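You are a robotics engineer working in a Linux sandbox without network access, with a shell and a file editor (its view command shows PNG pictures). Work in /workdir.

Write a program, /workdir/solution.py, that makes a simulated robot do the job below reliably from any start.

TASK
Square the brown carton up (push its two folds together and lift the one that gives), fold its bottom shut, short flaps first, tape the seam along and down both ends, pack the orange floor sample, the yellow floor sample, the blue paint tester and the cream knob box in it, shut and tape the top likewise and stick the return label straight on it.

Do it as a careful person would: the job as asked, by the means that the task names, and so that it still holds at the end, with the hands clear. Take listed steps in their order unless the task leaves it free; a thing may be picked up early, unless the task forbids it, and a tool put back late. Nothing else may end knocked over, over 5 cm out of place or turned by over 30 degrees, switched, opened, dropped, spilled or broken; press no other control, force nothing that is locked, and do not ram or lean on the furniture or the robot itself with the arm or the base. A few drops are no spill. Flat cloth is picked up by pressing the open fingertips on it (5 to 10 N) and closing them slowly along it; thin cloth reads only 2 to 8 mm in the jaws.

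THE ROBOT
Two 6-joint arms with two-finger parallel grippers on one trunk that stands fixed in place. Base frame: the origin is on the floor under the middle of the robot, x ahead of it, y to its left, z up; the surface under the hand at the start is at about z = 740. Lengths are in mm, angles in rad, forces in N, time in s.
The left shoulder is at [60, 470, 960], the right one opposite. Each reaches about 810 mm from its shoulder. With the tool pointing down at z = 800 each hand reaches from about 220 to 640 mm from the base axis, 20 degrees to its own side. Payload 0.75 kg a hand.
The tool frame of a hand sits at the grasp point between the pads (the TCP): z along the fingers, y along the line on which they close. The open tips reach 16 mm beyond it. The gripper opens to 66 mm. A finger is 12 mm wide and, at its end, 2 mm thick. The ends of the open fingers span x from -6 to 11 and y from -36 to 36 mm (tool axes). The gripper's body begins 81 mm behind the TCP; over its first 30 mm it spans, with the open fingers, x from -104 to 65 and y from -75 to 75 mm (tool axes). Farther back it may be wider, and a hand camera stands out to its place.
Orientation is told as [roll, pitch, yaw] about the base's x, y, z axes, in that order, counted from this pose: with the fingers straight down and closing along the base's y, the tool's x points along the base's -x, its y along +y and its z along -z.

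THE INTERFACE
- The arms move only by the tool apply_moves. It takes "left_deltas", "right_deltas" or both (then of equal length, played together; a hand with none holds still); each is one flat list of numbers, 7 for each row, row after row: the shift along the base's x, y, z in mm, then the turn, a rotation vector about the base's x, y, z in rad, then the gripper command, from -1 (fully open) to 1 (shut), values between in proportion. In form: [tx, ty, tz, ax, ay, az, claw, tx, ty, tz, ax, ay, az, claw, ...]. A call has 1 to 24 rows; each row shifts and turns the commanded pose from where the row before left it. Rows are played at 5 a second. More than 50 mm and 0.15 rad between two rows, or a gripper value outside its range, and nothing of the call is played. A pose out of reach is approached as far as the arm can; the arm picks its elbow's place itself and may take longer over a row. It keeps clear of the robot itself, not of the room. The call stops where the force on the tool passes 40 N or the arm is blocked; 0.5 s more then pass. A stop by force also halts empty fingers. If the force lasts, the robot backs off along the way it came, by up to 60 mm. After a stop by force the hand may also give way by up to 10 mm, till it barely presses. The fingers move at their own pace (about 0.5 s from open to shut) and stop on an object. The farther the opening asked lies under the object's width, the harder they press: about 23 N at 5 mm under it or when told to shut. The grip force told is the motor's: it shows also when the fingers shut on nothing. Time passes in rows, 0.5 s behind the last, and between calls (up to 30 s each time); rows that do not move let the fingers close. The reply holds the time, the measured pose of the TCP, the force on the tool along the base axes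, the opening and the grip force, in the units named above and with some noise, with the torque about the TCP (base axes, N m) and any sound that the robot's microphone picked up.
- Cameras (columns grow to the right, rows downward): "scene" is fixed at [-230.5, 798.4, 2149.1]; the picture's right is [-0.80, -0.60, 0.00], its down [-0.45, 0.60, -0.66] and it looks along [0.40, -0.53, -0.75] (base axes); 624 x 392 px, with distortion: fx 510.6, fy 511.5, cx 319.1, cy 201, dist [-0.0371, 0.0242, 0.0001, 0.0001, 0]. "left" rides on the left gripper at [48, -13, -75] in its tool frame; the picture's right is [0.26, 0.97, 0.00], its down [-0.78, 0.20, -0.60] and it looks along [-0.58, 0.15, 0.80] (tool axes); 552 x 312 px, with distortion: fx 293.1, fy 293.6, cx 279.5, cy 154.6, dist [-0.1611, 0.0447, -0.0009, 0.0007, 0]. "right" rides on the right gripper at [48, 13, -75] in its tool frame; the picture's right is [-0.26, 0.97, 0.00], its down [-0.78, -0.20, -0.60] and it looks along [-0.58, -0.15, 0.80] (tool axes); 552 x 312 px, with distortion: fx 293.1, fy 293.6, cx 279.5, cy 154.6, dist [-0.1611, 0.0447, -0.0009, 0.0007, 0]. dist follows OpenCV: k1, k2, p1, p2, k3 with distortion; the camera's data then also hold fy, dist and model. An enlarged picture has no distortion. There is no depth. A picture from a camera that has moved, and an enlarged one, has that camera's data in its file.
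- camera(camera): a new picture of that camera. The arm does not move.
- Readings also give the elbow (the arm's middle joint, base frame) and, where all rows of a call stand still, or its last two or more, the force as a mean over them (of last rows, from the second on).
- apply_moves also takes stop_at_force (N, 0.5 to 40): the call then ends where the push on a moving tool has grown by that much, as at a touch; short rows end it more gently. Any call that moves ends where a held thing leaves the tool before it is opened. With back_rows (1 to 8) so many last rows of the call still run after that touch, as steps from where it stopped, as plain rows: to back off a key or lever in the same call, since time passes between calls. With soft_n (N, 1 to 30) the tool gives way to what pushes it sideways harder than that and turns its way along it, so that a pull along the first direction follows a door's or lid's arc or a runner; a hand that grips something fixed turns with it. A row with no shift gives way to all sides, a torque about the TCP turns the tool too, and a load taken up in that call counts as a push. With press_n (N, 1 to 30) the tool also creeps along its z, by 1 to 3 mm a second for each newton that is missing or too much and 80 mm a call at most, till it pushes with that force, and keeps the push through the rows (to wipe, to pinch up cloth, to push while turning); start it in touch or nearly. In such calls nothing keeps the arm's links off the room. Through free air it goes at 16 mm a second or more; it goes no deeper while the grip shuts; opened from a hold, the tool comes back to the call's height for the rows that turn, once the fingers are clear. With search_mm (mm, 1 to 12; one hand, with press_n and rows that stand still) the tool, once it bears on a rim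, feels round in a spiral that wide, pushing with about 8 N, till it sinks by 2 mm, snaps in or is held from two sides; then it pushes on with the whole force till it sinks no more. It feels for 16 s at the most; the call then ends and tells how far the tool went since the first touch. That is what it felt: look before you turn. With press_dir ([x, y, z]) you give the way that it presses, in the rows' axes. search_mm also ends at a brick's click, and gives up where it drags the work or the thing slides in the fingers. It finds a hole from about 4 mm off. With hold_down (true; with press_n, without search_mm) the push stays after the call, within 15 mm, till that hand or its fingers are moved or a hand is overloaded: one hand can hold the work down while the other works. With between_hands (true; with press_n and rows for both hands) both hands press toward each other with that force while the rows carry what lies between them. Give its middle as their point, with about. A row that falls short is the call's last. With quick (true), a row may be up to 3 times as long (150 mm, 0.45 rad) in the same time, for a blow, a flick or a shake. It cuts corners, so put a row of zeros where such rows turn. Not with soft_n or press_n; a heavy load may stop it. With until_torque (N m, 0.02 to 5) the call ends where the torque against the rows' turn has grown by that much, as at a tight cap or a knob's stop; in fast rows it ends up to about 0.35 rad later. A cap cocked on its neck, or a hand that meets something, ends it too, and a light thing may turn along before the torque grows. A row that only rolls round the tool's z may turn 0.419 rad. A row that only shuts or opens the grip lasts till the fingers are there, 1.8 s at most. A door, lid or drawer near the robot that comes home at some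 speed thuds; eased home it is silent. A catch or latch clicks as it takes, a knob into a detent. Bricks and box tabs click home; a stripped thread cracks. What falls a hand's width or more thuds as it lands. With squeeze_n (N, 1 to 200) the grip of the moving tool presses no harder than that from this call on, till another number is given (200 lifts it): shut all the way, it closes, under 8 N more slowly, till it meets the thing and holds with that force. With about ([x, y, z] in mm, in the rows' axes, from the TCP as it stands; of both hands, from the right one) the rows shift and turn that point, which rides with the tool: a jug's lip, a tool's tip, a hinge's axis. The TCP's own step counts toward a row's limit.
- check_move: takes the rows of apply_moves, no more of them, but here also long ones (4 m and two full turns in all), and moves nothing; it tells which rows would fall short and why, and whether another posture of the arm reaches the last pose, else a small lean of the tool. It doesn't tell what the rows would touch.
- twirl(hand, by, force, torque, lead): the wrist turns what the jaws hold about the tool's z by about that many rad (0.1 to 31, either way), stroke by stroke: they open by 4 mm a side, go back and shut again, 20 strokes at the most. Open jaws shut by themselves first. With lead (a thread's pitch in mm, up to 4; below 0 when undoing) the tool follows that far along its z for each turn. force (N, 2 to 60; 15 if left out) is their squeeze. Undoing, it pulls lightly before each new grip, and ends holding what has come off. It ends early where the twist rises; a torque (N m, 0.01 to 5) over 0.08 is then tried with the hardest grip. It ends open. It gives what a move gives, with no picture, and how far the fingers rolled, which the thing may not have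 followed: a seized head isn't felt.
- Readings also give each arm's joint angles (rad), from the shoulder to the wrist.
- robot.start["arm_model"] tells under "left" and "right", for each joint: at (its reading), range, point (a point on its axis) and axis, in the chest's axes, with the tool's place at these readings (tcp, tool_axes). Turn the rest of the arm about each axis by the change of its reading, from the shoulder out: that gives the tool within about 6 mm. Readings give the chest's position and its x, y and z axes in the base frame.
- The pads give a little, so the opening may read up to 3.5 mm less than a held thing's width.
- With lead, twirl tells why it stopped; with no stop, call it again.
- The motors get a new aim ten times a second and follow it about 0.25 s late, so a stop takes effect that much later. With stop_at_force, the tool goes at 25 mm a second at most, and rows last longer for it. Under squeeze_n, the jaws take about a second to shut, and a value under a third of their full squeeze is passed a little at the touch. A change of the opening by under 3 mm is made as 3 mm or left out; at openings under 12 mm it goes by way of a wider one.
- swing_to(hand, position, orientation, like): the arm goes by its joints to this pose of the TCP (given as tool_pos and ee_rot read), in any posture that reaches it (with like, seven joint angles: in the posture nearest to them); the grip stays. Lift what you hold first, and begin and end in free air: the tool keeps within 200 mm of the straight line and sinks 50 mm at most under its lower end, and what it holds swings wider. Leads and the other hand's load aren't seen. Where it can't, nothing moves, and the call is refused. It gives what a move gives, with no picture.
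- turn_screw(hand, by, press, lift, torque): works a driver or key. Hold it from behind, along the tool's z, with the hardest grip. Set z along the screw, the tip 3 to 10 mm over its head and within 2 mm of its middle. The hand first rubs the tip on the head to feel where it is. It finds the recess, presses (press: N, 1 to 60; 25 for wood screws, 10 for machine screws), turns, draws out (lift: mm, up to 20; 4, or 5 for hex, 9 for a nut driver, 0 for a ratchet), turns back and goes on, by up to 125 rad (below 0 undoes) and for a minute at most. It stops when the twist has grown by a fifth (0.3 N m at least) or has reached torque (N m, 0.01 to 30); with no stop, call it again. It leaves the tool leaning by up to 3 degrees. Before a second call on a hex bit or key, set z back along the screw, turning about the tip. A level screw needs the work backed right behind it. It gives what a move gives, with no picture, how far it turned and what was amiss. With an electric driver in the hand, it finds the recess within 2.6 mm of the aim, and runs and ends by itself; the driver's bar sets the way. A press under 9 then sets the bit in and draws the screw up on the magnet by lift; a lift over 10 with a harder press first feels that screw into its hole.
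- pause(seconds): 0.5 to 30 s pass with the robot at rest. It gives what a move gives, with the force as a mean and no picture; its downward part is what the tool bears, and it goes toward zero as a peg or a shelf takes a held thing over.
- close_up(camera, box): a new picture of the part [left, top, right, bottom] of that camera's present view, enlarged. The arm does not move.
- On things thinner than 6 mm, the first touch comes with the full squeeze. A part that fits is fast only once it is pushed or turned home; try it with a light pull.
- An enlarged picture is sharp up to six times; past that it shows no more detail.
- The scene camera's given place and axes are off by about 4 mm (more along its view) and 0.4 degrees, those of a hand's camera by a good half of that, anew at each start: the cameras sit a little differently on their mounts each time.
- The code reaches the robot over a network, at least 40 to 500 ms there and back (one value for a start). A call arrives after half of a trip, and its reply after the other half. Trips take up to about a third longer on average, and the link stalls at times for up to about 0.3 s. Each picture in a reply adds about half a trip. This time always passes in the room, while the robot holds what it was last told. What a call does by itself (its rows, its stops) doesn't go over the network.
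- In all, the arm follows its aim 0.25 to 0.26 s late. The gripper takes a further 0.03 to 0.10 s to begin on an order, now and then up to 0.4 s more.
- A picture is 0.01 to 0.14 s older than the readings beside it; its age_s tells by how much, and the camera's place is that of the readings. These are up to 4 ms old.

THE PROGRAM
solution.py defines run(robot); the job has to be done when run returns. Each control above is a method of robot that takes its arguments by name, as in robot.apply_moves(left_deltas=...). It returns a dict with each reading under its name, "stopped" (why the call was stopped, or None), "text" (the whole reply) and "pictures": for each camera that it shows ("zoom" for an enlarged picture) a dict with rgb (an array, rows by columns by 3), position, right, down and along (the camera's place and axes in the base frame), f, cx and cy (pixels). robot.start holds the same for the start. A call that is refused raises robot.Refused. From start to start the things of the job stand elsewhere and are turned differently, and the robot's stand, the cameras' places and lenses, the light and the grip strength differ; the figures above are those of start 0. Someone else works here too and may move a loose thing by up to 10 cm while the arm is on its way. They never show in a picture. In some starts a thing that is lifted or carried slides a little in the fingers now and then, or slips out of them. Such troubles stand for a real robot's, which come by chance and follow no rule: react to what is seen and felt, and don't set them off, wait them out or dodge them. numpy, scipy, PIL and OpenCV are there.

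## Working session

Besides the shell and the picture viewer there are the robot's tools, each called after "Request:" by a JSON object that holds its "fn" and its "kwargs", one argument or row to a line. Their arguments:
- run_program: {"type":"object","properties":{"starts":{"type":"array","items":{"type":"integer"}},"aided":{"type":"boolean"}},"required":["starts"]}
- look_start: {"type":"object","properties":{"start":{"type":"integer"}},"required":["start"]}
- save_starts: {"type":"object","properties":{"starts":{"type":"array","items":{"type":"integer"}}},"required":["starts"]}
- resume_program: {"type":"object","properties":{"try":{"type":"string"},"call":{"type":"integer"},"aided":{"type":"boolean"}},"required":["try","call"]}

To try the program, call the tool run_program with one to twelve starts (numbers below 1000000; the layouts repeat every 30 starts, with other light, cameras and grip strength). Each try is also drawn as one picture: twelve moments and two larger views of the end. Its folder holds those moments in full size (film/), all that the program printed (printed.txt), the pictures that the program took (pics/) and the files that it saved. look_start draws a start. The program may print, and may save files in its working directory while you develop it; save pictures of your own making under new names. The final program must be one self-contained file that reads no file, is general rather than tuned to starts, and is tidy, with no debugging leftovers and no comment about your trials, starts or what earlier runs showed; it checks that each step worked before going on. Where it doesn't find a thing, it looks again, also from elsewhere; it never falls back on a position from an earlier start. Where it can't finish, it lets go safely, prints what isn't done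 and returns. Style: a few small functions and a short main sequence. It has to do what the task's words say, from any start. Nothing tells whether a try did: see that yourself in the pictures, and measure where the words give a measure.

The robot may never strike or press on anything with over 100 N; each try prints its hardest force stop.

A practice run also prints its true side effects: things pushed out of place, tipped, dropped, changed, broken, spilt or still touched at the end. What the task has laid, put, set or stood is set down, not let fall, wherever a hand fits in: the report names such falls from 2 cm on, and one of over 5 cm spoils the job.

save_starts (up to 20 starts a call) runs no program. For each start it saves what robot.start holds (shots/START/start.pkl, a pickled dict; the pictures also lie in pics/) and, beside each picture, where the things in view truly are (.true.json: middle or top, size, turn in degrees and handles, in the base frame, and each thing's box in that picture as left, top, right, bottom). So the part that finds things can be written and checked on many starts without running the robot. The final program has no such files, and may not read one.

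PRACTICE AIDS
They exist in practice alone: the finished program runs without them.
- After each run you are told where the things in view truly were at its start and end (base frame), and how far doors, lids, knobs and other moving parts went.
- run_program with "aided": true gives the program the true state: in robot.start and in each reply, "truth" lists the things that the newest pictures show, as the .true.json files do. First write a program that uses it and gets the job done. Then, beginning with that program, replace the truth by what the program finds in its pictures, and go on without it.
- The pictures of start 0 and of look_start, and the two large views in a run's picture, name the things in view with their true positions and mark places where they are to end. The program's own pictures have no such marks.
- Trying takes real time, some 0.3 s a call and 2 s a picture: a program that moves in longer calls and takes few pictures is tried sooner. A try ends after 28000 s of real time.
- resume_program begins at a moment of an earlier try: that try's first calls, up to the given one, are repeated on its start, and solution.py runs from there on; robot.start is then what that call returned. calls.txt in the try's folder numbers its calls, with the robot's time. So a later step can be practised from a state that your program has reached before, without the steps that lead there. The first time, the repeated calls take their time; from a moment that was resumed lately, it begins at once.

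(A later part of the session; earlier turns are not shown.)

```bash
cd /workdir; cat src/8_tape.py src/9_main.py
```

```text
# ---------------------------------------------------------------- the tape gun and the label

HANDLE, ROLLER = np.array([-73, -29, 24.0]), np.array([104, -60.5, 29])
PEEL = shift(-5, 0, 27), shift(-11, 0, 52), shift(-21, 0, 82), shift(-41, 0, 132)
LYING_DROOP, DROOP = 20, 36
GUN_SKEWS = 0, 6, -6, 10, -10, 14, -14, 17, -17


def gun_grasp(droop, handle=HANDLE):
    """The tool's pose in the gun's frame, when the gun has turned by an angle about the pads."""
    return shift(*handle) @ lean(0, 0, 180) @ turn("y", droop) @ shift(z=-11)


class HeldGun(Thing):
    """The tape gun in the jaws; its joint is the angle by which it droops about the pads."""

    def __init__(self, arm):
        super().__init__("tape gun", arm.load.boxes[1:], values=(0, 0, 0, DROOP))
        self.base = arm.pose() @ inverse(gun_grasp(0, [0, 0, 0]))

    def frame(self, droop):
        return turn("y", droop) @ shift(*-HANDLE)

    def shape(self, joints):
        return self.frame(*joints) @ self.boxes


def gun_pose(rim, y, z, swing_by):
    """The gun's pose when it hangs with its roller at this place in the plane of the seam."""
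    return rim @ shift(0, y, z) @ turn("x", -swing_by) @ turn("z", 180) @ turn("y", 90) @ shift(*-ROLLER)


def measure_gun(cell):
    """Sees how far the gun droops in the right hand."""
    arm, others = cell.right, cell.solids()
    held = HeldGun(arm)
    views = [cell.scene_view(corners(held.solids())), cell.hand_view(cell.left), cell.hand_view(arm)]
    poses, outline = [view.pose for view in views], Outline(held.solids(), 5)
    swing(views, held, outline, {3: (5, 75)}, others)
    held.values, _ = refine(views, outline, lambda values: (poses, held.solids(values)), held.values, held.values,
                            [1, 0, 0, 5], (8, 5, 3, 2), others)
    arm.grasp = inverse(held.pose() @ held.frame(held.values[3])) @ arm.pose()
    cell.droop = max(cell.droop, held.values[3])
    return held.values[3]


def take_gun(cell):
    """Takes the gun by its handle, close to the roll, and lifts it till it hangs free."""
    arm = cell.right
    pick_up(cell, arm, cell.gun, [gun_grasp(LYING_DROOP)], GUN_SKEWS, 200)
    arm.grasp = gun_grasp(DROOP)
    cell.go(arm, shift(z=55) @ arm.goal, step=12)
    cell.go(arm, shift(z=210) @ arm.goal, step=25)
    measure_gun(cell)


def hang_gun(cell):
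    """Holds the gun upright beside the carton. If it droops amiss, the hand tips over and eases its grip till it slips."""
    arm, tip, way = cell.right, 12, 0
    hanging = gun_pose(rim_frame(cell.carton), -220, 40, 0) @ gun_grasp(DROOP)
    for attempt in range(7):
        cell.travel(arm, hanging, step=20)
        amiss = measure_gun(cell) - DROOP
        if abs(amiss) < 4.5 + 0.5 * attempt:
            return
        tip, way = np.clip(tip + 1.2 * way * amiss, 0, 55), np.sign(amiss)
        cell.go(arm, hanging @ turn("y", -way * tip), step=12)
        for squeeze in (10, 10, 200):
            cell.grip({arm: 0}, squeeze_n=squeeze)
    raise Trouble("the gun hangs askew")


def put_gun_back(cell):
    """Stands the gun on its nose where it lay, and lowers its handle."""
    arm, gun = cell.right, cell.gun
    arm.contact, handle = TIP, apply(arm.grasp, [0, 0, 11])
    grasp, askew = choose(cell, arm, gun, [gun_grasp(LYING_DROOP, handle)], skews=GUN_SKEWS)
    pose, length = gun.pose() @ shift(-6) @ askew, ROLLER[0] + 12 - handle[0]
    place = pose @ inverse(grasp)

    def raised(angle):
        sin, cos = sincos(angle)
        return shift(*place[:3, 0] * length * (1 - cos) + [0, 0, length * sin]) @ pose

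    slope = max(cell.droop, DROOP) - LYING_DROOP
    arm.grasp = gun_grasp(LYING_DROOP + slope, handle)
    cell.travel(arm, shift(z=110) @ raised(slope), step=20)
    cell.go(arm, shift(z=25) @ raised(slope), step=20)
    cell.go(arm, *map(raised, np.linspace(slope, 0, 5)), step=10, free=False)
    release(cell, arm, [*place[:2, 3], yaw_of(place)], 30)
    cell.go(arm, shift(z=110) @ pose)


def roller_lag(cell):
    """How far the roller trails its goal: across the seam, along it and upward."""
    arm = cell.right
    return apply(arm.goal - arm.pose(), arm.contact) @ cell.carton.pose()[:3, :3]


def roll(cell, *stations, wait=0):
    """Takes the roller through stations (y, z, swing, push along y and z); tells whether tape was heard to run."""
    arm, rim = cell.right, rim_frame(cell.carton)
    arm.contact = apply(inverse(arm.grasp), ROLLER)
    cell.go(arm, *[gun_pose(rim, *station[:3]) @ arm.grasp for station in stations], step=6, free=False,
            push=[rim[:3, :3] @ [0, *station[3:]] for station in stations], wait=wait)
    if np.linalg.norm(roller_lag(cell)) > 26:
        raise Trouble("the roller left its track")
    return bool(re.search(r"\brip\b", cell.reply["text"]))


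def twist(cell):
    """By how much a push has wrenched the jaws open. The roller then lies some twelve times as much lower."""
    return max(cell.right.width() - cell.gun_width, 0)


def start_tape(cell):
    """Presses the tape's end on the carton's right end and rolls up that wall."""
    arm, rim = cell.right, rim_frame(cell.carton)
    for press in (7, 8, 9):
        hang_gun(cell)
        cell.settle({arm: gun_pose(rim, -143, -24, -52) @ arm.grasp}, step=20)
        cell.gun_width = arm.width()
        heard = roll(cell, (-125, -24, -52, 0, 0), (-125, -24, -52, press, 0), wait=3)
        press -= heard * min(1.5 * twist(cell), 2)
        if roll(cell, (-125, -4 + 8 * twist(cell), -52, press, 0)) or heard:
            roll(cell, (-125, 13 + 8 * twist(cell), -52, press, 0), wait=2)
            return
        roll(cell, (-160, -10, -45, 0, 0))
    raise Trouble("the tape does not take")


def run_tape(cell):
    """Rolls the gun along the seam, while the left hand makes way and then holds the carton again."""
    left, rim = cell.left, rim_frame(cell.carton)
    roll(cell, (-125, 18 + 4 * twist(cell), -48, 2, 1), (-124, 29, -35, 0, 1))
    clear = 29 + np.clip(roller_lag(cell)[2], 0, 12)
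    roll(cell, (-122, clear, -30, 0, 1), (-102, clear, -10, 1, 1))
    onset = -102 + np.clip(roller_lag(cell)[1], 0, 14)
    roll(cell, (onset, clear - 2, -8, 1, 1), (onset, 18.5, -5, 1, -8), wait=2)
    roll(cell, (15, 18.5, 0, 1, -8))
    cell.go(left, shift(z=25) @ left.goal, push=[0, 0, 0], step=8)
    left.opening, hold = 0, rim @ tip_at([55, 65, 6.5], lean(-150, 42))
    cell.go(left, rim @ tip_at([75, 115, 50], lean(-150, 42)))
    roll(cell, (85, 18.5, 10, 1, -8))
    cell.go(left, shift(z=25) @ hold)
    cell.go(left, hold, push=[0, 0, -16], step=5, free=False)
    roll(cell, (106, 18.5, 20, 1, -7))


def end_tape(cell):
    """Takes the roller round the left corner and down that end, pressing harder until the tape is heard to run."""
    arm, rim = cell.right, rim_frame(cell.carton)
    level = max((68, 64, 60, 56, 52), key=lambda by: min(joint_room(posture(RIGHT, gun_pose(rim, 138, -35, by) @ arm.grasp)), 10))
    roll(cell, (124, 18.5, 32, 0, -6))
    roll(cell, (136, 17, 45, 0, 0), (141, 3, level, 0, 0))
    roll(cell, (141, -np.clip(roller_lag(cell)[2], 0, 10), level, 0, 0))
    y = 133
    for z, most in ((1, 0.9), (-23, 1.7), (-30, 0)):
        while not roll(cell, (y, z + 12 * twist(cell), level, -4, 0), wait=1) and y > 110 and twist(cell) < most:
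            y -= 4
        y -= 3


def draw_off(cell):
    """Draws the gun away from the carton, which cuts the tape, and then the hand that holds the flaps."""
    (left, right), rim = cell.arms, rim_frame(cell.carton)
    _, y, z = apply(inverse(rim) @ right.pose() @ inverse(right.grasp), ROLLER)
    way = [(y, 60, 0)] if z > 12 or abs(y) < 100 else np.array([(148, z, 45), (180, -10, 25), (185, 50, 5)]) * [np.sign(y), 1, np.sign(y)]
    cell.go(right, *[gun_pose(rim, *station) @ right.grasp for station in way], push=[0, 0, 0], step=6)
    cell.go(left, shift(z=25) @ left.goal, push=[0, 0, 0], step=8)
    cell.go(left, shift(-20, 120, 40) @ left.goal)
    cell.travel(left, rest_pose(left))
    cell.go(right, *[gun_pose(rim, y, 130, 0) @ right.grasp for y in (min(way[-1][0], 150), -220)])


def tape_shows(cell):
    """For each length of the strip, from the right end to the left, whether it is more orange than the card beside it."""
    rim, solids = rim_frame(cell.carton), cell.carton.solids()
    track = [(-114, -27), (-114, -6), *[(y, 7.5) for y in np.linspace(-101, 101, 12)], (114, -6), (114, -27)]
    points = apply(rim, grid((-15, -9, 9, 15, -42, -34, 34, 42), [0], [0]) + np.insert(track, 0, 0, axis=1)[:, None])
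    shows = np.zeros(len(track), bool)
    for attempt, arm in product(range(2), cell.arms):
        if not shows.all():
            view = look(cell, arm, apply(rim, [0, 80 * arm.side, 0]), 270, attempt, rim[:3, :3] @ [0, 0.7 * arm.side, 0.7])
            tones = np.log(view.at(cv2.blur(view.rgb, (3, 3)), view.project(points)) + 6.0) @ [1, 0, -1]
            clear = view.shows(points.reshape(-1, 3), solids).reshape(-1, 8).all(1)
            shows |= clear & (np.median(tones[:, :4], 1) - np.median(tones[:, 4:], 1) > 0.25)
    return shows


def stick_label(cell):
    """Peels the label off its feeder by its free end and lays it on the near flap, far end first."""
    (left, right), rim = cell.arms, rim_frame(cell.carton)

    def room(grasp):
        way = [cell.label.pose() @ pose for pose in (grasp @ shift(z=-40), grasp, *PEEL @ grasp)]
        return min(cell.room(right, way, [cell.label], 22), 18)

    grasps = [tip_at([-46, 0, 73], lean(azimuth, tilt, 90)) for azimuth in (0, -8, 8, -16, 16, -25, 25, 35) for tilt in (68, 60, 52)]
    grasp, pinch = hover(cell, right, cell.label, sorted(grasps, key=room, reverse=True))
    cell.settle({right: shift(z=8) @ pinch @ shift(z=-40)})
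    cell.settle({right: pinch}, step=6)
    cell.grip({right: 0})
    cell.go(right, *[cell.label.pose() @ peel @ grasp for peel in PEEL], step=8)

    def over(y, z):
        return rim @ tip_at([-36, y, 6.5 + z], lean(90 + np.degrees(np.arctan2(grasp[1, 2], grasp[0, 2])), 66, 90))

    cell.travel(right, over(-30, 130), step=15)
    cell.settle({right: over(-28, 75)})
    cell.go(right, over(-30, 55), over(-35, 40), over(-40, 25), over(-43, 12), over(-44, 3), step=4, free=False)
    left.opening, hold = 0, rim @ tip_at([-36, 20, 6.5], lean(-90, 30))
    cell.travel(left, shift(z=60) @ hold)
    cell.go(left, shift(z=8) @ hold)
    cell.go(left, hold, push=[0, 0, -8], step=4, free=False)
    cell.grip({right: 14})
    cell.go(right, over(-52, 8), over(-70, 10), step=3)
    cell.go(right, over(-130, 60))
    cell.go(left, shift(z=15) @ hold, push=[0, 0, 0])
    left.opening = 48
    for y in (45, 15, -15, -45):
        spot = rim @ tip_at([-36, y, 6.5], lean(-90, 30))
        cell.go(left, shift(z=15) @ spot)
        cell.go(left, spot, push=[0, 0, -8], step=5, free=False)
        cell.go(left, shift(z=15) @ spot, push=[0, 0, 0])
    cell.go(left, shift(z=70) @ spot)


def label_shows(cell):
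    """Whether the label is seen to lie straight on the carton's top."""
    label = Thing("label", [upright(0, 0, 114, 76, 0, 0.6)], colour="white", turning=45, values=(-36, 0, 90))
    label.base = rim_frame(cell.carton) @ shift(z=6.5)
    views = [look(cell, arm, label.pose()[:3, 3], 260, side=(0, 0, 1)) for arm in cell.arms]
    fit = likeness(views, label, 40, 30, ())
    return fit > 0.7 and abs(label.values[2] - 90) < 10


# ---------------------------------------------------------------- the job

FLAPS = NEAR, RIGHT_FLAP, FAR, LEFT_FLAP
FLAT_PLACES = (462, -20, 0), (456, -20, -1), (460, -8, 0), (458, 4, 0), (455, -10, -4)
TAPING_STANDS = np.array([(386, -82, 47), (386, -66, 50), (390, -52, 53)])
FIRST_STAND, LYING, PACKING_STAND, LABELLING_STAND = (395, -50, 0), (467, -40, 0), (385, 40, 0), (400, 10, 15)


def let_go(cell):
    """Sets down what the hands hold, opens them and takes them out of the way."""
    for arm in cell.arms:
        arm.load = arm.load if holds(arm) else None
        with suppress(Trouble):
            if arm.load is cell.gun:
                put_gun_back(cell)
            elif arm.load:
                set_down(cell, arm, arm.load.values)
        with suppress(Trouble):
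            if arm.load:
                cell.go(arm, shift(z=TABLE - arm.goal[2, 3]) @ arm.goal, step=5, stop_at_force=12)
            arm.load, pinching = None, arm.opening == 0 and arm.width() > 1
            cell.go(arm, arm.pose(), push=[0, 0, 0], step=8, free=False)
            cell.grip({arm: min(arm.width() + 20, OPEN)}, squeeze_n=200)
            if arm.clearance([arm.joints()], cell.obstacles(arm)) < 40:
                cell.go(arm, shift(z=10 if pinching else 50) @ arm.goal @ shift(z=-50 * pinching), step=12)
        arm.contact = TIP
    with suppress(Trouble):
        rest(cell)


def until(cell, done, step, *variants):
    """Tries a step in one variant after the other until a check says that it is done."""
    problem = "it did not take"
    for variant in variants:
        try:
            step(cell, *variant)
        except Trouble as trouble:
            problem = trouble
            let_go(cell)
        if done():
            return
    raise Trouble(f"{step.__name__.replace('_', ' ')}: {problem}")


def seen(cell, joints=None):
    """The carton's values as fresh pictures show them."""
    if not watch_carton(cell, cell.arms, joints or {}):
        raise Trouble("the carton is not as expected")
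    return cell.carton.values


def clear_bench(cell):
    """Brings the goods out of the carton's way and into the left hand's reach, the easiest first."""
    failures = {thing: 0 for thing in cell.goods if thing in cell.things}
    for _ in range(20):
        stages = {thing: difficulty(cell, thing) for thing in failures}
        cell.reserved = np.array([*WORK_AREA, *[corridor(cell, thing) for thing in stages if stages[thing] == 2]])
        waiting = [thing for thing in stages if not is_ready(cell, thing)]
        if not waiting:
            return
        thing = min(waiting, key=lambda thing: (failures[thing], stages[thing], -thing.values[1]))
        try:
            bring_on(cell, thing, stages[thing])
        except Trouble:
            failures[thing] += 1
            let_go(cell)
            search(cell, thing, cell.arms)
            rest(cell)
    raise Trouble("the goods could not be laid ready")


def roomiest(cell, places, size, enough):
    """The first of some places where the carton has enough room beside the other things, or else the best."""
    others = cell.solids([cell.carton])
    return max(places, key=lambda place: min(apart(np.array([on_table(*place) @ upright(0, 0, *size, 0, 120)]), others), enough))


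def square_up(cell):
    place = roomiest(cell, FLAT_PLACES, (262, 380), 6)
    seen(cell)
    until(cell, lambda: (abs(seen(cell)[:3] - place) < [10, 12, 4]).all(), slide, *[[place]] * 4)
    until(cell, lambda: seen(cell, {FAR: (-70, 0)})[FAR] < -22, raise_flap, [2.5], [0.5], [4.5], [2.5], [-1])
    until(cell, lambda: 82 < seen(cell, {WALL: (0, 110), FAR: (-70, 10)})[WALL] < 102, lift_wall, [], [])


def stand(cell, place):
    def stands():
        seen(cell, {WALL: (80, 100), **{k: (-45 * (k == FAR) - 15, 20) for k in FLAPS}})
        return cell.carton.pitch

    until(cell, stands, stand_up, [place], [place])


def shut_short_flaps(cell):
    short = [RIGHT_FLAP, LEFT_FLAP]
    until(cell, lambda: seen(cell, {k: (40, 115) for k in short})[short].min() > 83, fold_short_flaps, [], [], [])


def shut_and_tape(cell):
    if cell.carton.values[NEAR] < 90:
        fold_long_flaps(cell, roomiest(cell, TAPING_STANDS - [0, 0, 6 * cell.carton.sealed], (166, 226), 20))
    else:
        cell.travel(cell.left, holding_pose(rim_frame(cell.carton), 90, 30))
        press_shut(cell)
    watch_carton(cell, [cell.right], {}, 15, 6)
    take_gun(cell)
    try:
        start_tape(cell)
        run_tape(cell)
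        end_tape(cell)
    finally:
        draw_off(cell)
    put_gun_back(cell)


def is_taped(cell):
    shows = tape_shows(cell) if watch_carton(cell, cell.arms, {}) else np.zeros(1, bool)
    if shows.sum() < 5:
        seen(cell, {NEAR: (-60, 80), FAR: (-60, 80)})
    return shows.all()


def seal(cell):
    until(cell, lambda: is_taped(cell), shut_and_tape, [], [], [])


def turn_over(cell):
    lay_down(cell, LYING)
    seen(cell)
    stand(cell, PACKING_STAND)


def pack_one(cell, thing, lost):
    if lost:
        search(cell, thing, cell.arms)
        rest(cell)
        clear_bench(cell)
    cell.travel(cell.right, rest_pose(cell.right))
    stow(cell, thing)


def pack(cell):
    for thing in cell.goods:
        until(cell, lambda: thing not in cell.things, pack_one, [thing, False], [thing, True], [thing, True])
        seen(cell)


def label(cell):
    slide(cell, LABELLING_STAND)
    seen(cell)
    cell.travel(cell.left, rest_pose(cell.left))
    until(cell, lambda: label_shows(cell), stick_label, [])


STEPS = [("find the things", lambda cell: survey(cell)), ("lay the goods ready", clear_bench), ("square the carton", square_up),
         ("stand it up", lambda cell: stand(cell, FIRST_STAND)), ("fold the short bottom flaps", shut_short_flaps),
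         ("shut and tape the bottom", seal),
         ("turn it over", turn_over), ("pack it", pack), ("fold the short top flaps", shut_short_flaps),
         ("shut and tape the top", seal),
         ("label it", label), ("clear the hands", rest)]


def run(robot):
    cell = Cell(robot)
    for number, (_, step) in enumerate(STEPS):
        try:
            step(cell)
        except (Trouble, robot.Refused) as trouble:
            print(f"Stopped, since {trouble}. Not done:", ", ".join(name for name, _ in STEPS[number:]))
            let_go(cell)
            return
```

```bash
cd /workdir; cat src/6_carton.py src/7_goods.py
```

```text
# ---------------------------------------------------------------- squaring and turning the carton

WALL, NEAR, RIGHT_FLAP, FAR, LEFT_FLAP = range(3, 8)


def blend(start, end, share):
    return stepped(start, share * step_between(start, end))


def check_pinch(cell, what, arms=None):
    if any(arm.width() < 1.2 for arm in arms or cell.arms):
        raise Trouble(f"the fingers lost the {what}")


def pressing(arm, point):
    """Fingertips on a point, leaning away from the shoulder as far as the reach asks for."""
    x, y, _ = point - shoulder(arm.hand)
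    azimuth, far = np.degrees(np.arctan2(y, x)), np.interp(np.hypot(x, y), (580, 700), (0, 1))
    return tip_at(point, lean(azimuth, 8 + 38 * far, azimuth * max(1 - 2 * far, 0)))


def drag(cell, tracks, force):
    """Presses each arm's shut fingers on the first point of its track and draws them along it."""
    paths = {arm: [pressing(arm, point) for point in track] for arm, track in tracks.items()}
    for arm, path in paths.items():
        arm.opening = 0
        cell.travel(arm, shift(z=40) @ path[0])
    cell.settle({arm: shift(z=8) @ path[0] for arm, path in paths.items()}, step=15)
    cell.move({arm: path[:1] for arm, path in paths.items()}, push={arm: [0, 0, -force] for arm in paths}, step=5, free=False)
    ways = {arm: track[-1] - track[0] for arm, track in tracks.items()}
    cell.move({arm: path[1:] for arm, path in paths.items()}, step=10, free=False, wait=2,
              push={arm: 0.4 * force * way / (np.linalg.norm(way) + 5) - [0, 0, force] for arm, way in ways.items()})
    cell.move({arm: [arm.goal] for arm in paths}, push={arm: [0, 0, -0.4 * force] for arm in paths}, free=False)
    cell.move({arm: [shift(z=50) @ arm.goal] for arm in paths}, push={arm: [0, 0, 0] for arm in paths}, step=15)


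def slide(cell, place):
    """Drags the carton, flat or shut, to a place under both hands."""
    carton = cell.carton
    way = [blend(carton.pose(), on_table(*place), share) for share in np.linspace(0, 1, 6)]
    x, y, z = (-50, 90, 109) if carton.pitch else (-60, 130, 10)
    drag(cell, {arm: [apply(pose, [x, y * arm.side, z]) for pose in way] for arm in cell.arms}, 8)
    carton.values[:3] = place


def front_frame(carton):
    """On the table under the middle of the wall on which the carton lies."""
    return carton.pose() @ shift(y=80 * sincos(carton.values[WALL])[1])


def hook_pose(front, x, z, opening=OPEN):
    return front @ tip_at([x, -80, z], lean(-8, 36, 90), -opening / 2)


def pin_pose(front, x=-116, y=-80, z=5, azimuth=-8, tilt=47):
    return front @ tip_at([x, y, z], lean(azimuth, tilt, 90))


def pinch_pose(front, wall, flap=38):
    """On the raised flap of the upper long wall, when the walls stand at an angle."""
    (rise, run), (sin, cos) = sincos(flap), sincos(wall)
    return front @ tip_at([-50.5 - 45 * run, -75 - 160 * cos, 4.5 + 160 * sin + 45 * rise],
                          lean(0, 90 - flap) @ turn("x", -25) @ turn("z", 90))


def raise_flap(cell, height):
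    """One hand holds the flat carton down; a finger of the other slips under its upper flap and bends that up."""
    left, right = cell.arms
    front = front_frame(cell.carton)
    hold = front @ tip_at([32, -85, 10], lean(88, 38))

    def arc(angles):
        return [hook_pose(front, -50.5 - 66 * cos, 12 + 66 * sin, left.opening) for sin, cos in map(sincos, angles)]

    right.opening, left.opening = 24, OPEN
    cell.travel(right, shift(z=50) @ hold)
    cell.travel(left, hook_pose(front, -146, 70))
    cell.settle({right: shift(z=10) @ hold, left: hook_pose(front, -146, 20)}, step=15)
    cell.go(right, hold, push=[0, 0, -14], step=4, free=False)
    cell.settle({left: hook_pose(front, -143, height + 2)}, step=6)
    cell.go(left, hook_pose(front, -143, height), hook_pose(front, -118, height), step=4, free=False)
    cell.go(left, hook_pose(front, -118, 20), step=2, free=False)
    cell.go(left, *arc(range(10, 41, 5)), step=8, free=False)
    cell.grip({left: 26})
    cell.go(left, *arc(range(60, 101, 5)), step=8, free=False, wait=5)
    cell.go(left, *arc((85, 70, 60)), step=12, free=False)
    cell.grip({left: OPEN})
    cell.go(left, *arc((35, 25)), hook_pose(front, -140, 45), hook_pose(front, -146, 70), step=15)
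    cell.go(right, shift(z=70) @ hold, push=[0, 0, 0], step=15)


def lift_wall(cell):
    """Lifts the upper wall by its raised flap, past square, so that it springs back to square."""
    left, right = cell.arms
    front, wall = front_frame(cell.carton), cell.carton.values[WALL]
    left.opening, right.opening = 0, 40
    cell.travel(left, pin_pose(front, -135, z=45))
    cell.settle({left: pin_pose(front, z=14)}, step=12)
    cell.go(left, pin_pose(front), push=[0, 0, -10], step=4, free=False)
    cell.travel(right, pinch_pose(front, wall) @ shift(z=-50))
    cell.settle({right: pinch_pose(front, wall)}, step=12)
    cell.grip({right: 0})
    check_pinch(cell, "raised flap", [right])
    angles = np.linspace(wall, 107, 12)
    cell.go(right, *[pinch_pose(front, angle) for angle in angles], step=10, free=False,
            push=[[0, 0, force] for force in np.interp(angles, (90, 107), (0, -5))])
    cell.go(left, pin_pose(front, -128, z=17), push=[0, 0, 0], step=8)
    way = (-50, 30, -25, 47), (-10, 36, -30, 40), (40, 48, -22, 36), (100, 48, -8, 30), (170, 60, -8, 30), (250, 160, -8, 35)
    cell.go(left, *[pin_pose(front, -131, *station) for station in way])
    cell.go(right, pinch_pose(front, 118), pinch_pose(front, 130), shift(z=-6) @ pinch_pose(front, 141), step=6, free=False,
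            push=[[0, 0, force] for force in (-4, -2, 0)])
    cell.take(cell.robot.pause(seconds=8))
    cell.go(right, pinch_pose(front, 125), pinch_pose(front, 105), step=8, free=False)
    cell.grip({right: 50})
    cell.go(right, right.goal @ shift(z=-80), step=15)
    cell.carton.values[:2], cell.carton.values[WALL] = front[:2, 3], 90


def stand_up(cell, place):
    """Takes the lying carton by its short flaps and stands it up, open end upward."""
    carton = cell.carton
    start, end = carton.pose() @ shift(z=83), on_table(*place)
    carton.pitch = 90
    end, carton.pitch = end @ shift(z=carton.height()), 0

    def pinch(arm, share, back=0):
        middle = shift(z=48 * abs(np.sin(np.pi * share))**0.6) @ blend(start, end, share) @ turn("y", 90 * share)
        return (middle @ shift(-47, 111.5 * arm.side) @ turn("z", -arm.side * (3 + share * (9 + 3 * arm.side)))
                @ shift(-54 - back, 0, 22 + 0.2 * back * (1 - share)) @ lean(0, 76))

    for arm in cell.arms:
        arm.opening = 44
        cell.travel(arm, shift(z=20) @ pinch(arm, 0, 60))
    cell.move({arm: [pinch(arm, 0, 50)] for arm in cell.arms})
    cell.settle({arm: pinch(arm, 0) for arm in cell.arms}, step=15)
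    cell.grip({arm: 0 for arm in cell.arms})
    check_pinch(cell, "short flaps")
    cell.move({arm: [pinch(arm, share) for share in np.linspace(0, 1, 13)] for arm in cell.arms}, step=12, free=False)
    cell.move({arm: [shift(z=-6) @ pinch(arm, 1)] for arm in cell.arms}, step=2, free=False)
    cell.grip({arm: 44 for arm in cell.arms})
    carton.values[:3], carton.pitch = place, 90
    cell.move({arm: [pinch(arm, 1, 55) @ turn("y", -20)] for arm in cell.arms}, step=20)


def lay_down(cell, place):
    """Squeezes the standing carton by its short walls and rolls it away over its far edge, open end toward the robot."""
    carton = cell.carton
    start, end = carton.pose(), on_table(*place)

    def middle(share):
        edge = blend(start @ shift(83), end @ shift(-131), min(share / 0.55, 1))
        return edge @ shift(z=np.interp(share, (0, 0.1, 0.55, 0.75), (0, 13, 13, 0))) @ turn("y", 90 * share) @ shift(-83, 0, 131)

    def squeeze(arm, share, off=0, back=0):
        return (middle(share) @ shift(-60, arm.side * (113 + off), -12) @ turn("y", np.interp(share, (0, 0.35), (-50, -25)) - 90 * share)
                @ shift(z=back) @ tip_at([0, 0, 0], lean(-90 * arm.side, 42, -90 * arm.side), 33 * arm.side))

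    shares = np.linspace(0, 1, 10)
    for arm in cell.arms:
        arm.opening, arm.contact = OPEN, TIP + [0, 33 * arm.side, 0]
        cell.travel(arm, squeeze(arm, 0, 20, 60))
    cell.settle({arm: squeeze(arm, 0, 14) for arm in cell.arms}, step=20)
    cell.move({arm: [squeeze(arm, 0)] for arm in cell.arms}, step=4, free=False)
    cell.move({arm: [squeeze(arm, share) for share in (0, 0, *shares)] for arm in cell.arms}, step=10, free=False,
              push={arm: [-7 * arm.side * middle(share)[:3, 1] for share in (0, 0, *shares)] for arm in cell.arms})
    cell.move({arm: [shift(z=-5) @ squeeze(arm, 1)] for arm in cell.arms}, step=3, free=False)
    carton.values, carton.pitch, carton.sealed = np.r_[place, 180 - carton.values[WALL], 0, 0, 0, 0], 0, True
    cell.move({arm: [squeeze(arm, 1, 5), squeeze(arm, 1, 20), shift(z=90) @ squeeze(arm, 1, 20)] for arm in cell.arms},
              push={arm: [0, 0, 0] for arm in cell.arms}, step=15)
    for arm in cell.arms:
        arm.contact = TIP


# ---------------------------------------------------------------- folding an end shut

def rim_frame(carton, place=None):
    """Between the hinges of the standing carton's upper short flaps."""
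    return carton.pose(place) @ shift(z=carton.height() + 47)


def resting_on(point, normal, attitude):
    """Tool pose that rests the nearest corner of a fingertip on a surface."""
    reach = (grid((-6, 6), (-1, 1), [0]) @ attitude[:3, :3].T @ normal).min()
    return tip_at(point - reach * normal, attitude)


def fold_short_flaps(cell):
    """Both hands bend the short flaps well past shut, so that they spring back to shut."""
    rim, angles = rim_frame(cell.carton), range(0, 161, 10)

    def outward(arm, angle):
        sin, cos = sincos(angle)
        return np.array([0, arm.side * cos, sin])

    def finger(arm, angle, radius=None, off=0):
        (sin, cos), radius = sincos(angle), radius or np.interp(angle, (60, 150), (48, 36))
        point = [0, arm.side * (110 - radius * sin), radius * cos] + (3 + off) * outward(arm, angle)
        attitude = lean(-90 * arm.side, np.interp(angle, (0, 90, 130), (42, 28, 21)), -90 * arm.side)
        return rim @ resting_on(point, outward(arm, angle), attitude) @ shift(y=34 * arm.side)

    for arm in cell.arms:
        arm.opening, arm.contact = OPEN, TIP - [0, 34 * arm.side, 0]
        cell.travel(arm, finger(arm, 0, 105, 45))
    cell.move({arm: [finger(arm, 0, 48, 30), finger(arm, 0, 48, 12)] for arm in cell.arms})
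    cell.move({arm: [finger(arm, angle) for angle in angles] for arm in cell.arms}, step=6, free=False, wait=10,
              push={arm: [-np.interp(angle, (0, 50, 100, 160), (2, 3.5, 4.5, 7)) * rim[:3, :3] @ outward(arm, angle)
                          for angle in angles] for arm in cell.arms})
    cell.move({arm: [finger(arm, angle) for angle in (140, 120, 100, 80, 55)] for arm in cell.arms},
              push={arm: [0, 0, 0] for arm in cell.arms}, step=10)
    cell.carton.values[[RIGHT_FLAP, LEFT_FLAP]] = 90
    cell.move({arm: [finger(arm, 55, 45, 80)] for arm in cell.arms})
    for arm in cell.arms:
        arm.contact = TIP


def long_flap(rim, side, angle):
    """The hinge frame of the near (side 1) or the far (side -1) flap, with z along the flap."""
    return rim @ shift(-80 * side, 0, 3.5) @ turn("y", side * angle)


def corner_pose(rim, arm, angle, back=0):
    """The left hand on the near flap's left corner, or the right hand on the far flap's right one."""
    return (long_flap(rim, arm.side, angle) @ shift(-1.5 * arm.side, 84 * arm.side, 60)
            @ lean(-90 * arm.side, 50 - 5 * arm.side, 90 - 90 * arm.side) @ shift(z=-back))


def holding_pose(rim, angle, off=0):
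    """A finger of the left hand on the near flap; at 90 degrees the other one lies on the far flap."""
    point = apply(long_flap(rim, 1, angle), [-3 - off, 58, np.interp(angle, (40, 90), (52, 47))])
    attitude = pose_of([0, 0, 0], rim[:3, :3]) @ lean(-90, 45)
    return tip_at(point, attitude, -33) @ shift(-np.interp(angle, (20, 90), (0, 6)))


def fold_long_flaps(cell, place):
    """Carries the carton to a place by its long flaps and folds them; the left hand stays, holding both shut."""
    (left, right), carton = cell.arms, cell.carton
    start, rim = rim_frame(carton), rim_frame(carton, place)
    angles = {left: (carton.values[NEAR], 66), right: (carton.values[FAR], 40)}
    paths = {arm: [corner_pose(shift(z=6 * abs(np.sin(np.pi * share))**0.5) @ blend(start, rim, share), arm,
                               np.interp(share, (0, 1), angles[arm])) for share in np.linspace(0, 1, 10)] for arm in cell.arms}
    for arm, path in paths.items():
        arm.opening = 50
        cell.travel(arm, path[0] @ shift(z=-70))
    cell.settle({arm: path[0] for arm, path in paths.items()}, step=15)
    cell.grip({left: 0, right: 0})
    check_pinch(cell, "long flaps")
    cell.move(paths, step=8, free=False, wait=10)
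    carton.values[:3] = place
    cell.move({left: [corner_pose(rim, left, angle) for angle in (52, 42, 34)],
               right: [corner_pose(rim, right, angle) for angle in (46, 58, 70)]}, step=8, free=False)
    check_pinch(cell, "long flaps")
    cell.grip({left: 24})
    cell.settle({right: shift(z=-3) @ corner_pose(rim, right, 70)}, step=8)
    cell.go(left, corner_pose(rim, left, 34, 60), shift(z=50) @ corner_pose(rim, left, 34, 70))
    left.opening, left.contact = OPEN, TIP - [0, 33, 0]
    cell.travel(left, shift(z=70) @ holding_pose(rim, 10, 6), [carton])
    cell.go(left, holding_pose(rim, 10, 6))
    part = 20, 30, 40, 50, 58
    cell.go(left, *[holding_pose(rim, angle) for angle in part], step=6, free=False,
            push=[rim[:3, :3] @ [np.interp(angle, (20, 50), (0, 1.5)), 0, np.interp(angle, (20, 60), (0, -2))] for angle in part])
    if np.linalg.norm((left.pose() - left.goal)[:3, 3]) > 15:
        raise Trouble("the near flap does not give")
    left.contact, right.opening = TIP, 28
    cell.go(right, corner_pose(rim, right, 65), wait=3, free=False)
    cell.go(right, shift(*rim[:3, :3] @ [0, -65, 15]) @ right.goal, step=12)
    carton.values[[NEAR, FAR]] = 90
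    press_shut(cell, 70, 80)


def press_shut(cell, *angles):
    """The left hand takes the long flaps through their last degrees, and stays there holding both."""
    arm, rim = cell.left, rim_frame(cell.carton)
    cell.go(arm, *[holding_pose(rim, angle) for angle in (*angles, 90)], step=5, free=False,
            push=[[0, 0, -force] for force in np.interp((*angles, 90), (70, 80, 90), (6, 9, 16))])
    if abs(arm.pose() - arm.goal)[2, 3] > 12:
        raise Trouble("the long flaps did not shut")


# ---------------------------------------------------------------- loose things

WORK_AREA = np.array([block([240, -300, 700], [600, 205, 800]), block([240, 200, 700], [420, 290, 800])])
LANES = {"orange sample": ((25,), 0), "yellow sample": ((-10, 3), 0), "knob box": ((-25,), 0), "paint tester": ((8,), 20)}
PACKING_TILT = 12
TILTS, SKEWS = (PACKING_TILT, 24, 35, 46), (0, 12, -12)


def breadth(thing):
    return 2 * halves(thing.boxes)[-1, 1]


def top_grasps(thing, tilts=(PACKING_TILT,)):
    """Tool poses across a thing's middle, in its frame."""
    point = [0, 0, max(corners(thing.boxes)[:, 2].max() - 16, 4)]
    return [tip_at(point, lean(azimuth, tilt)) for tilt in tilts for azimuth in range(0, 360, 180 if thing.turning else 20)]


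def above(pose):
    return shift(z=50) @ pose @ shift(25, 0, -20)


def choose(cell, arm, thing, grasps, place=None, skews=(0,)):
    """A grasp for which an arm has room at the thing's place, and the same as the hand comes, askew if need be."""
    place = thing.pose() if place is None else place
    opening = 22 if thing is cell.label else min(breadth(thing) + 20, OPEN)
    for skew in skews:
        for grasp in grasps:
            askew = pose_of(grasp[:3, 3], turn("z", skew)[:3, :3] @ grasp[:3, :3])
            if cell.room(arm, [place @ askew, above(place @ askew)], [thing], opening) > 3:
                return grasp, askew
    return None


def hover(cell, arm, thing, grasps, skews=(0,)):
    """Brings the hand before a thing and makes sure from there where that lies; gives a grasp and its pose."""
    for attempt in range(2):
        views = [look(cell, arm, corners(thing.solids()).mean(0), 300 if thing in (cell.gun, cell.label) else 250, attempt)]
        if not is_there(cell, thing, views, 0.72):
            search(cell, thing, [arm], views)
        choice = choose(cell, arm, thing, grasps, skews=skews)
        if choice is None:
            raise Trouble(f"the {thing.name} cannot be reached")
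        arm.opening = 22 if thing is cell.label else OPEN
        cell.travel(arm, above(thing.pose() @ choice[1]))
        if is_there(cell, copy(thing), [cell.hand_view(arm)], 0.7):
            break
    return choice[0], thing.pose() @ choice[1]


def holds(arm):
    return arm.load and abs(arm.width() - breadth(arm.load)) < 9


def check_hold(arm):
    if not holds(arm):
        raise Trouble(f"the {arm.load.name} is not in the fingers")


def pick_up(cell, arm, thing, grasps, skews=(0,), squeeze=10):
    """Takes a thing and lifts it a little."""
    grasp, pose = hover(cell, arm, thing, grasps, skews)
    arm.opening = min(breadth(thing) + 30, OPEN)
    cell.settle({arm: shift(z=30) @ pose})
    if cell.go(arm, pose, step=8, stop_at_force=15):
        raise Trouble(f"the fingers met something at the {thing.name}")
    cell.settle({arm: pose})
    cell.grip({arm: 0}, squeeze_n=squeeze)
    arm.load, arm.grasp = thing, grasp
    check_hold(arm)
    cell.go(arm, shift(z=45) @ pose, step=12)
    check_hold(arm)


def release(cell, arm, values, gap=14):
    thing, arm.load = arm.load, None
    thing.values = np.array(values, float)
    cell.grip({arm: min(breadth(thing) + gap, OPEN)}, squeeze_n=200)


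def set_down(cell, arm, values):
    """Sets what the hand holds down at these values on its base."""
    pose = arm.load.pose(values) @ arm.grasp
    cell.travel(arm, shift(z=35) @ pose, step=30)
    cell.settle({arm: shift(z=8) @ pose}, step=12)
    cell.go(arm, shift(z=-2) @ pose, step=4, free=False, stop_at_force=20)
    check_hold(arm)
    release(cell, arm, values)
    cell.go(arm, shift(z=60) @ pose, step=15)


def is_ready(cell, thing, values=None):
    """Whether a thing lies out of the carton's way, and so that the left hand can take it for packing."""
    return apart(thing.solids(values), cell.reserved) > 0 and choose(cell, cell.left, thing, top_grasps(thing), thing.pose(values))


def parking(cell, arm):
    """A free place, far to the left, where what the hand holds will lie ready."""
    thing, others = arm.load, cell.solids([cell.carton])
    thing.base = shift(z=TABLE)
    places = sorted(grid(range(330, 660, 20), range(235, 375, 15), range(-180, 180, 30)),
                    key=lambda values: values[0] - 2 * values[1] + 0.2 * abs(values[2] - thing.values[2]))
    for gap, values in product((25, 8), places):
        solids = thing.solids(values)
        if (corners(solids)[:, 0].min() > 300 and corners(solids)[:, 1].max() < 398 and apart(solids, others) > gap
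                and is_ready(cell, thing, values) and choose(cell, arm, thing, [arm.grasp], thing.pose(values))):
            return values
    raise Trouble(f"there is no room for the {thing.name}")


def midway(cell, arm):
    """A place, on the flat carton or clear of it, where the left hand can take over what the right one holds."""
    thing, carton = arm.load, cell.carton
    for values in sorted(grid(range(340, 500, 20), range(-80, 81, 20), range(-180, 180, 20)), key=lambda values: abs(values[1])):
        on_top = carton.covers(corners(thing.solids(values)))
        thing.base = shift(z=TABLE + 10 * on_top)
        if (apart(thing.solids(values), cell.solids([carton] * int(on_top))) > 25
                and choose(cell, arm, thing, [arm.grasp], thing.pose(values))
                and choose(cell, cell.left, thing, top_grasps(thing), thing.pose(values))):
            return values
    raise Trouble(f"there is no place to hand the {thing.name} over")


def nearer_arm(cell, thing):
    return cell.left if thing.values[1] > 0 else cell.right


def corridor(cell, thing):
    """The room that a thing needs to be dragged straight toward the nearer shoulder till it is in reach."""
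    way = shoulder(nearer_arm(cell, thing).hand)[:2] - thing.values[:2]
    length, width = max(np.linalg.norm(way) - 575, 0), np.linalg.norm(halves(thing.boxes)[0, :2]) * 2 + 20
    return on_table(*thing.values[:2], np.degrees(np.arctan2(way[1], way[0]))) @ upright(length / 2 + 15, 0, length + width - 30, width, 0, 60)


def draw_near(cell, arm, thing):
    """Drags a thing that lies too far off for a grasp by the shortest free way toward the shoulder."""
    top = [0, 0, corners(thing.boxes)[:, 2].max() + 2]
    hover(cell, arm, thing, [inverse(thing.pose()) @ pressing(arm, apply(thing.pose(), top))])
    start, others = apply(thing.pose(), top), cell.solids([thing])
    for move in sorted(grid(span(260, 20), span(260, 20), [0]), key=np.linalg.norm):
        moves = np.linspace([0, 0, 0], move, 6)
        if (np.hypot(*(start + move - shoulder(arm.hand))[:2]) < 585
                and all(apart(shift(*part) @ thing.solids(), others) > 9 for part in moves[2:])):
            drag(cell, {arm: start - 8 * move / (np.linalg.norm(move) + 1) + moves}, 5)
            thing.values[:2] += move[:2]
            return
    raise Trouble(f"the {thing.name} is hemmed in")


def difficulty(cell, thing):
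    """0 if the left hand can take a thing, 1 if only the right one can, 2 if neither."""
    grasps = top_grasps(thing, TILTS)
    return next((k for k, arm in enumerate(cell.arms) if choose(cell, arm, thing, grasps, skews=SKEWS)), 2)


def bring_on(cell, thing, stage):
    """Takes a thing one stage further on its way to where it lies ready."""
    if stage == 2:
        arm = nearer_arm(cell, thing)
        draw_near(cell, arm, thing)
    else:
        arm = cell.arms[stage]
        pick_up(cell, arm, thing, top_grasps(thing, TILTS), SKEWS)
        set_down(cell, arm, (parking, midway)[stage](cell, arm))
    if arm is cell.right:
        cell.travel(arm, rest_pose(arm))


def check_grasp(cell, arm):
    """Sees how the thing that a hand holds lies between its fingers."""
    view, thing, pose = cell.hand_view(arm), arm.load, arm.pose() @ inverse(arm.grasp)
    values, fit = refine([view], Outline(thing.boxes, 3, thing.rounds), lambda values: ([view.pose], pose @ nudge(values) @ thing.boxes),
                         np.zeros(6), np.zeros(6), [8, 2, 4, 1, 5, 2], (24, 16, 10, 6, 4, 3, 2))
    if fit > 0.8:
        arm.grasp = inverse(nudge(values)) @ arm.grasp


def stow(cell, thing):
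    """Lays a thing in its lane. The hand nearly fills the carton, so it tilts about its middle to reach a side."""
    arm, rim, (tilts, floor) = cell.left, rim_frame(cell.carton), LANES[thing.name]
    side = np.sign(tilts[0])

    def inside(x, tilt, z=None):
        attitude = turn("y", -tilt) @ lean(-90, PACKING_TILT)
        rail, points = apply(attitude, [-5, 0, -93]), corners(attitude @ arm.held())
        return rim @ shift(x - rail[0], -points[:, 1].mean(), floor - 96 - points[:, 2].min() if z is None else z - rail[2]) @ attitude

    pick_up(cell, arm, thing, top_grasps(thing))
    cell.travel(arm, inside(-35 * side, 20 * side, 254), step=30)
    check_grasp(cell, arm)
    last = [inside(0, tilt) for tilt in tilts]
    way = [inside(x * side, 20 * side, z) for x, z in ((-35, 215), (-35, 185), (-35, 168), (10, 138), (10, 115), (-7, 88), (-7, 61))]
    cell.go(arm, way[0], step=12)
    cell.go(arm, way[1], step=8)
    cell.go(arm, *way[2:5], step=12, free=False)
    cell.go(arm, *[pose for pose in way[5:] if pose[2, 3] > last[0][2, 3] + 12], *[shift(z=8) @ pose for pose in last], last[-1],
            step=8, free=False)
    cell.go(arm, shift(z=-2 - np.clip((arm.pose() - arm.goal)[2, 3], 0, 10)) @ last[-1], step=4, free=False)
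    leave = shift(z=30) @ last[-1], inside(0, 0.7 * tilts[-1], 144), inside(0, 0, 234)
    check_hold(arm)
    release(cell, arm, thing.values, 8)
    cell.things.remove(thing)
    cell.go(arm, leave[0], step=8, free=False)
    cell.go(arm, *leave[1:], step=15)
```

```bash
cd /workdir; cat tmp/bad.sh tmp/l.sh tmp/tr.sh; N=14 W=200 tmp/bad.sh 096
```

```text
#!/bin/bash
# bad.sh runprefix : only the anomalies of each run
for d in /workdir/runs/$1*; do echo "== $(basename $d)"; grep -E "TROUBLE|STOP|!!|let_go|tape_shows .*\.|label_shows|thud|crack|checkpoint 8|Error|  ~ (left|right)" $d/log.txt | sed -E 's/  */ /g; s/\[ /[/g; s/\.([] ])/\1/g; s/; the commanded pose.*\[/ [/; s/\(the readings are from after the stop\)//; s/out of reach, approached as far as the arm can/OOR/; s/\{.name.*//; '"s/'//g; s/, play:[0-9]+//" | cut -c1-${W:-150} | head -${N:-14}; done
#!/bin/bash
# l.sh run [from-regex [grep -v pattern]] : compact log
f=/workdir/runs/$1/log.txt; echo "== $1"; sed -n "/${2:-.}/,\$p" $f | grep -vE "${3:-search|is_there|pick_up|^ |Traceback|set_down|release}" | sed -E 's/  */ /g; s/\[ /[/g; s/\.([] ])/\1/g; s/ [bf]tf:-?[12]\b//g; s/; the commanded pose is now.*one//; s/\(the readings are from after the stop\)//; s/out of reach, approached as far as the arm can: row [0-9]+/OOR/' | cut -c1-${W:-160}
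#!/bin/bash
# tr.sh run from to : per-move trace
awk -v a=$2 -v b=$3 '$1>=a && $1<=b' /workdir/runs/$1/trace.txt | sed -E 's/  */ /g; s/\[ /[/g; s/\.([] ])/\1/g; s/ [bf]tf:-?[12]\b//g; '"s/'//g" | cut -c1-${W:-230}
== 096_start0
511/1223 == checkpoint 8 after pack it o[53 2 17]/0/0 y[-4 6 17]/1/0 k[-55 4 26]/0/0 p[16 2 48]/-87/0
630/1507 tape_shows ##############..
717/1712 tape_shows ##############..
804/1915 tape_shows ##############..
804/1915 STOP in shut and tape the top Trouble(shut and tape: it did not take) 
812/1933 let_go
== 096_start1
354/816 let_go
370/860 tape_shows ###.............
383/898 fold_long_flaps TROUBLE the fingers lost the long flaps
393/922 let_go
411/974 tape_shows ##..............
424/1012 STOP in shut and tape the bottom Trouble(the carton is not as expected) 
433/1043 let_go
== 096_start10
478/1049 == checkpoint 8 after pack it o[53 10 17]/0/0 y[2 6 17]/-1/0 k[-54 7 26]/0/0 p[13 7 48]/-78/0
592/1309 tape_shows ..##############
685/1511 tape_shows ..##############
769/1702 tape_shows ..##############
769/1702 STOP in shut and tape the top Trouble(shut and tape: it did not take) 
777/1717 let_go
== 096_start3
206/473 ~ left hand OOR: row 5 (row 5: the arm would meet the robots body; short by 6.0 mm and 0.017 rad) [lift_wall:1037]
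481/1153 ~ left hand OOR: row 8 (row 8: the arm is stretched; short by 8.0 mm and 0.035 rad) [travel:718]
526/1243 == checkpoint 8 after pack it o[53 -10 17]/-1/0 y[2 1 17]/-1/0 k[-53 1 26]/-2/0 p[12 -3 48]/10/0
628/1474 let_go
641/1502 tape_shows ####............
656/1560 !! stopped in row 1 (right hand): the arm was blocked (hand on something outside) [settle:677]
656/1560 fold_long_flaps TROUBLE a move was stopped (stopped in row 1 (right hand): the arm was blocked (hand on something outside); the commanded pose is now the measured one)
667/1587 let_go
688/1650 tape_shows ##..............
699/1679 STOP in shut and tape the top Trouble(the carton is not as expected) 
708/1716 let_go
== 096_start4
298/648 !! stopped in row 3 (right hand): the force on the tool passed its limit at 40 N  [roll:1526]
298/648 end_tape TROUBLE a move was stopped (stopped in row 3 (right hand): the force on the tool passed its limit at 40 N ; the commanded pose is now the measured one)
319/703 let_go
406/891 !! stopped in row 7 (left hand): the held thing left the tool [travel:718]
406/891 ~ heard: thud [travel:718]
406/891 stow TROUBLE a move was stopped (stopped in row 7 (left hand): the held thing left the tool; the commanded pose is now the measured one)
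413/902 let_go
430/931 !! stopped in row 1 (left hand): the held thing left the tool [travel:718]
430/931 stow TROUBLE a move was stopped (stopped in row 1 (left hand): the held thing left the tool; the commanded pose is now the measured one)
438/944 let_go
528/1110 == checkpoint 8 after pack it o[55 4 17]/0/0 y[4 5 17]/-1/180 k[-50 6 26]/0/0 p[17 5 48]/-67/0
709/1495 label_shows True fit 0.91 [-39 3 88] 
== 096_start6
522/1074 == checkpoint 8 after pack it o[54 3 17]/-1/0 y[2 4 17]/-1/0 k[-51 5 26]/-1/0 p[17 2 48]/74/0
625/1273 let_go
640/1309 tape_shows ###.............
651/1334 fold_long_flaps TROUBLE the fingers lost the long flaps
661/1353 let_go
688/1429 !! stopped in row 1 (right hand): the arm was blocked (hand on something outside) [settle:677]
688/1429 fold_long_flaps TROUBLE a move was stopped (stopped in row 1 (right hand): the arm was blocked (hand on something outside); the commanded pose is now the measured one)
699/1452 let_go
720/1510 STOP in shut and tape the top Trouble(shut and tape: a move was stopped (stopped in row 1 (right hand): the arm was blocked (hand on something outside); the commanded pose is now the measured
730/1542 let_go
== 096_start7
523/1156 == checkpoint 8 after pack it o[55 1 17]/0/0 y[4 2 17]/-1/0 k[-54 6 26]/-3/0 p[16 3 48]/-52/0
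619/1355 let_go
634/1392 tape_shows ####............
650/1442 !! stopped in row 1 (right hand): the arm was blocked (hand on something outside) [settle:677]
650/1442 fold_long_flaps TROUBLE a move was stopped (stopped in row 1 (right hand): the arm was blocked (hand on something outside); the commanded pose is now the measured one)
661/1465 let_go
688/1546 !! stopped in row 1 (right hand): the arm was blocked (hand on something outside) [settle:677]
688/1546 fold_long_flaps TROUBLE a move was stopped (stopped in row 1 (right hand): the arm was blocked (hand on something outside); the commanded pose is now the measured one)
699/1571 let_go
713/1601 tape_shows ##..............
725/1631 STOP in shut and tape the top Trouble(the carton is not as expected) 
733/1659 let_go
== 096_start8
526/1096 == checkpoint 8 after pack it o[55 6 17]/0/0 y[6 6 17]/-1/0 k[-50 9 26]/-5/0 p[16 10 48]/-16/0
705/1468 label_shows True fit 0.82 [-35 3 89] 
```

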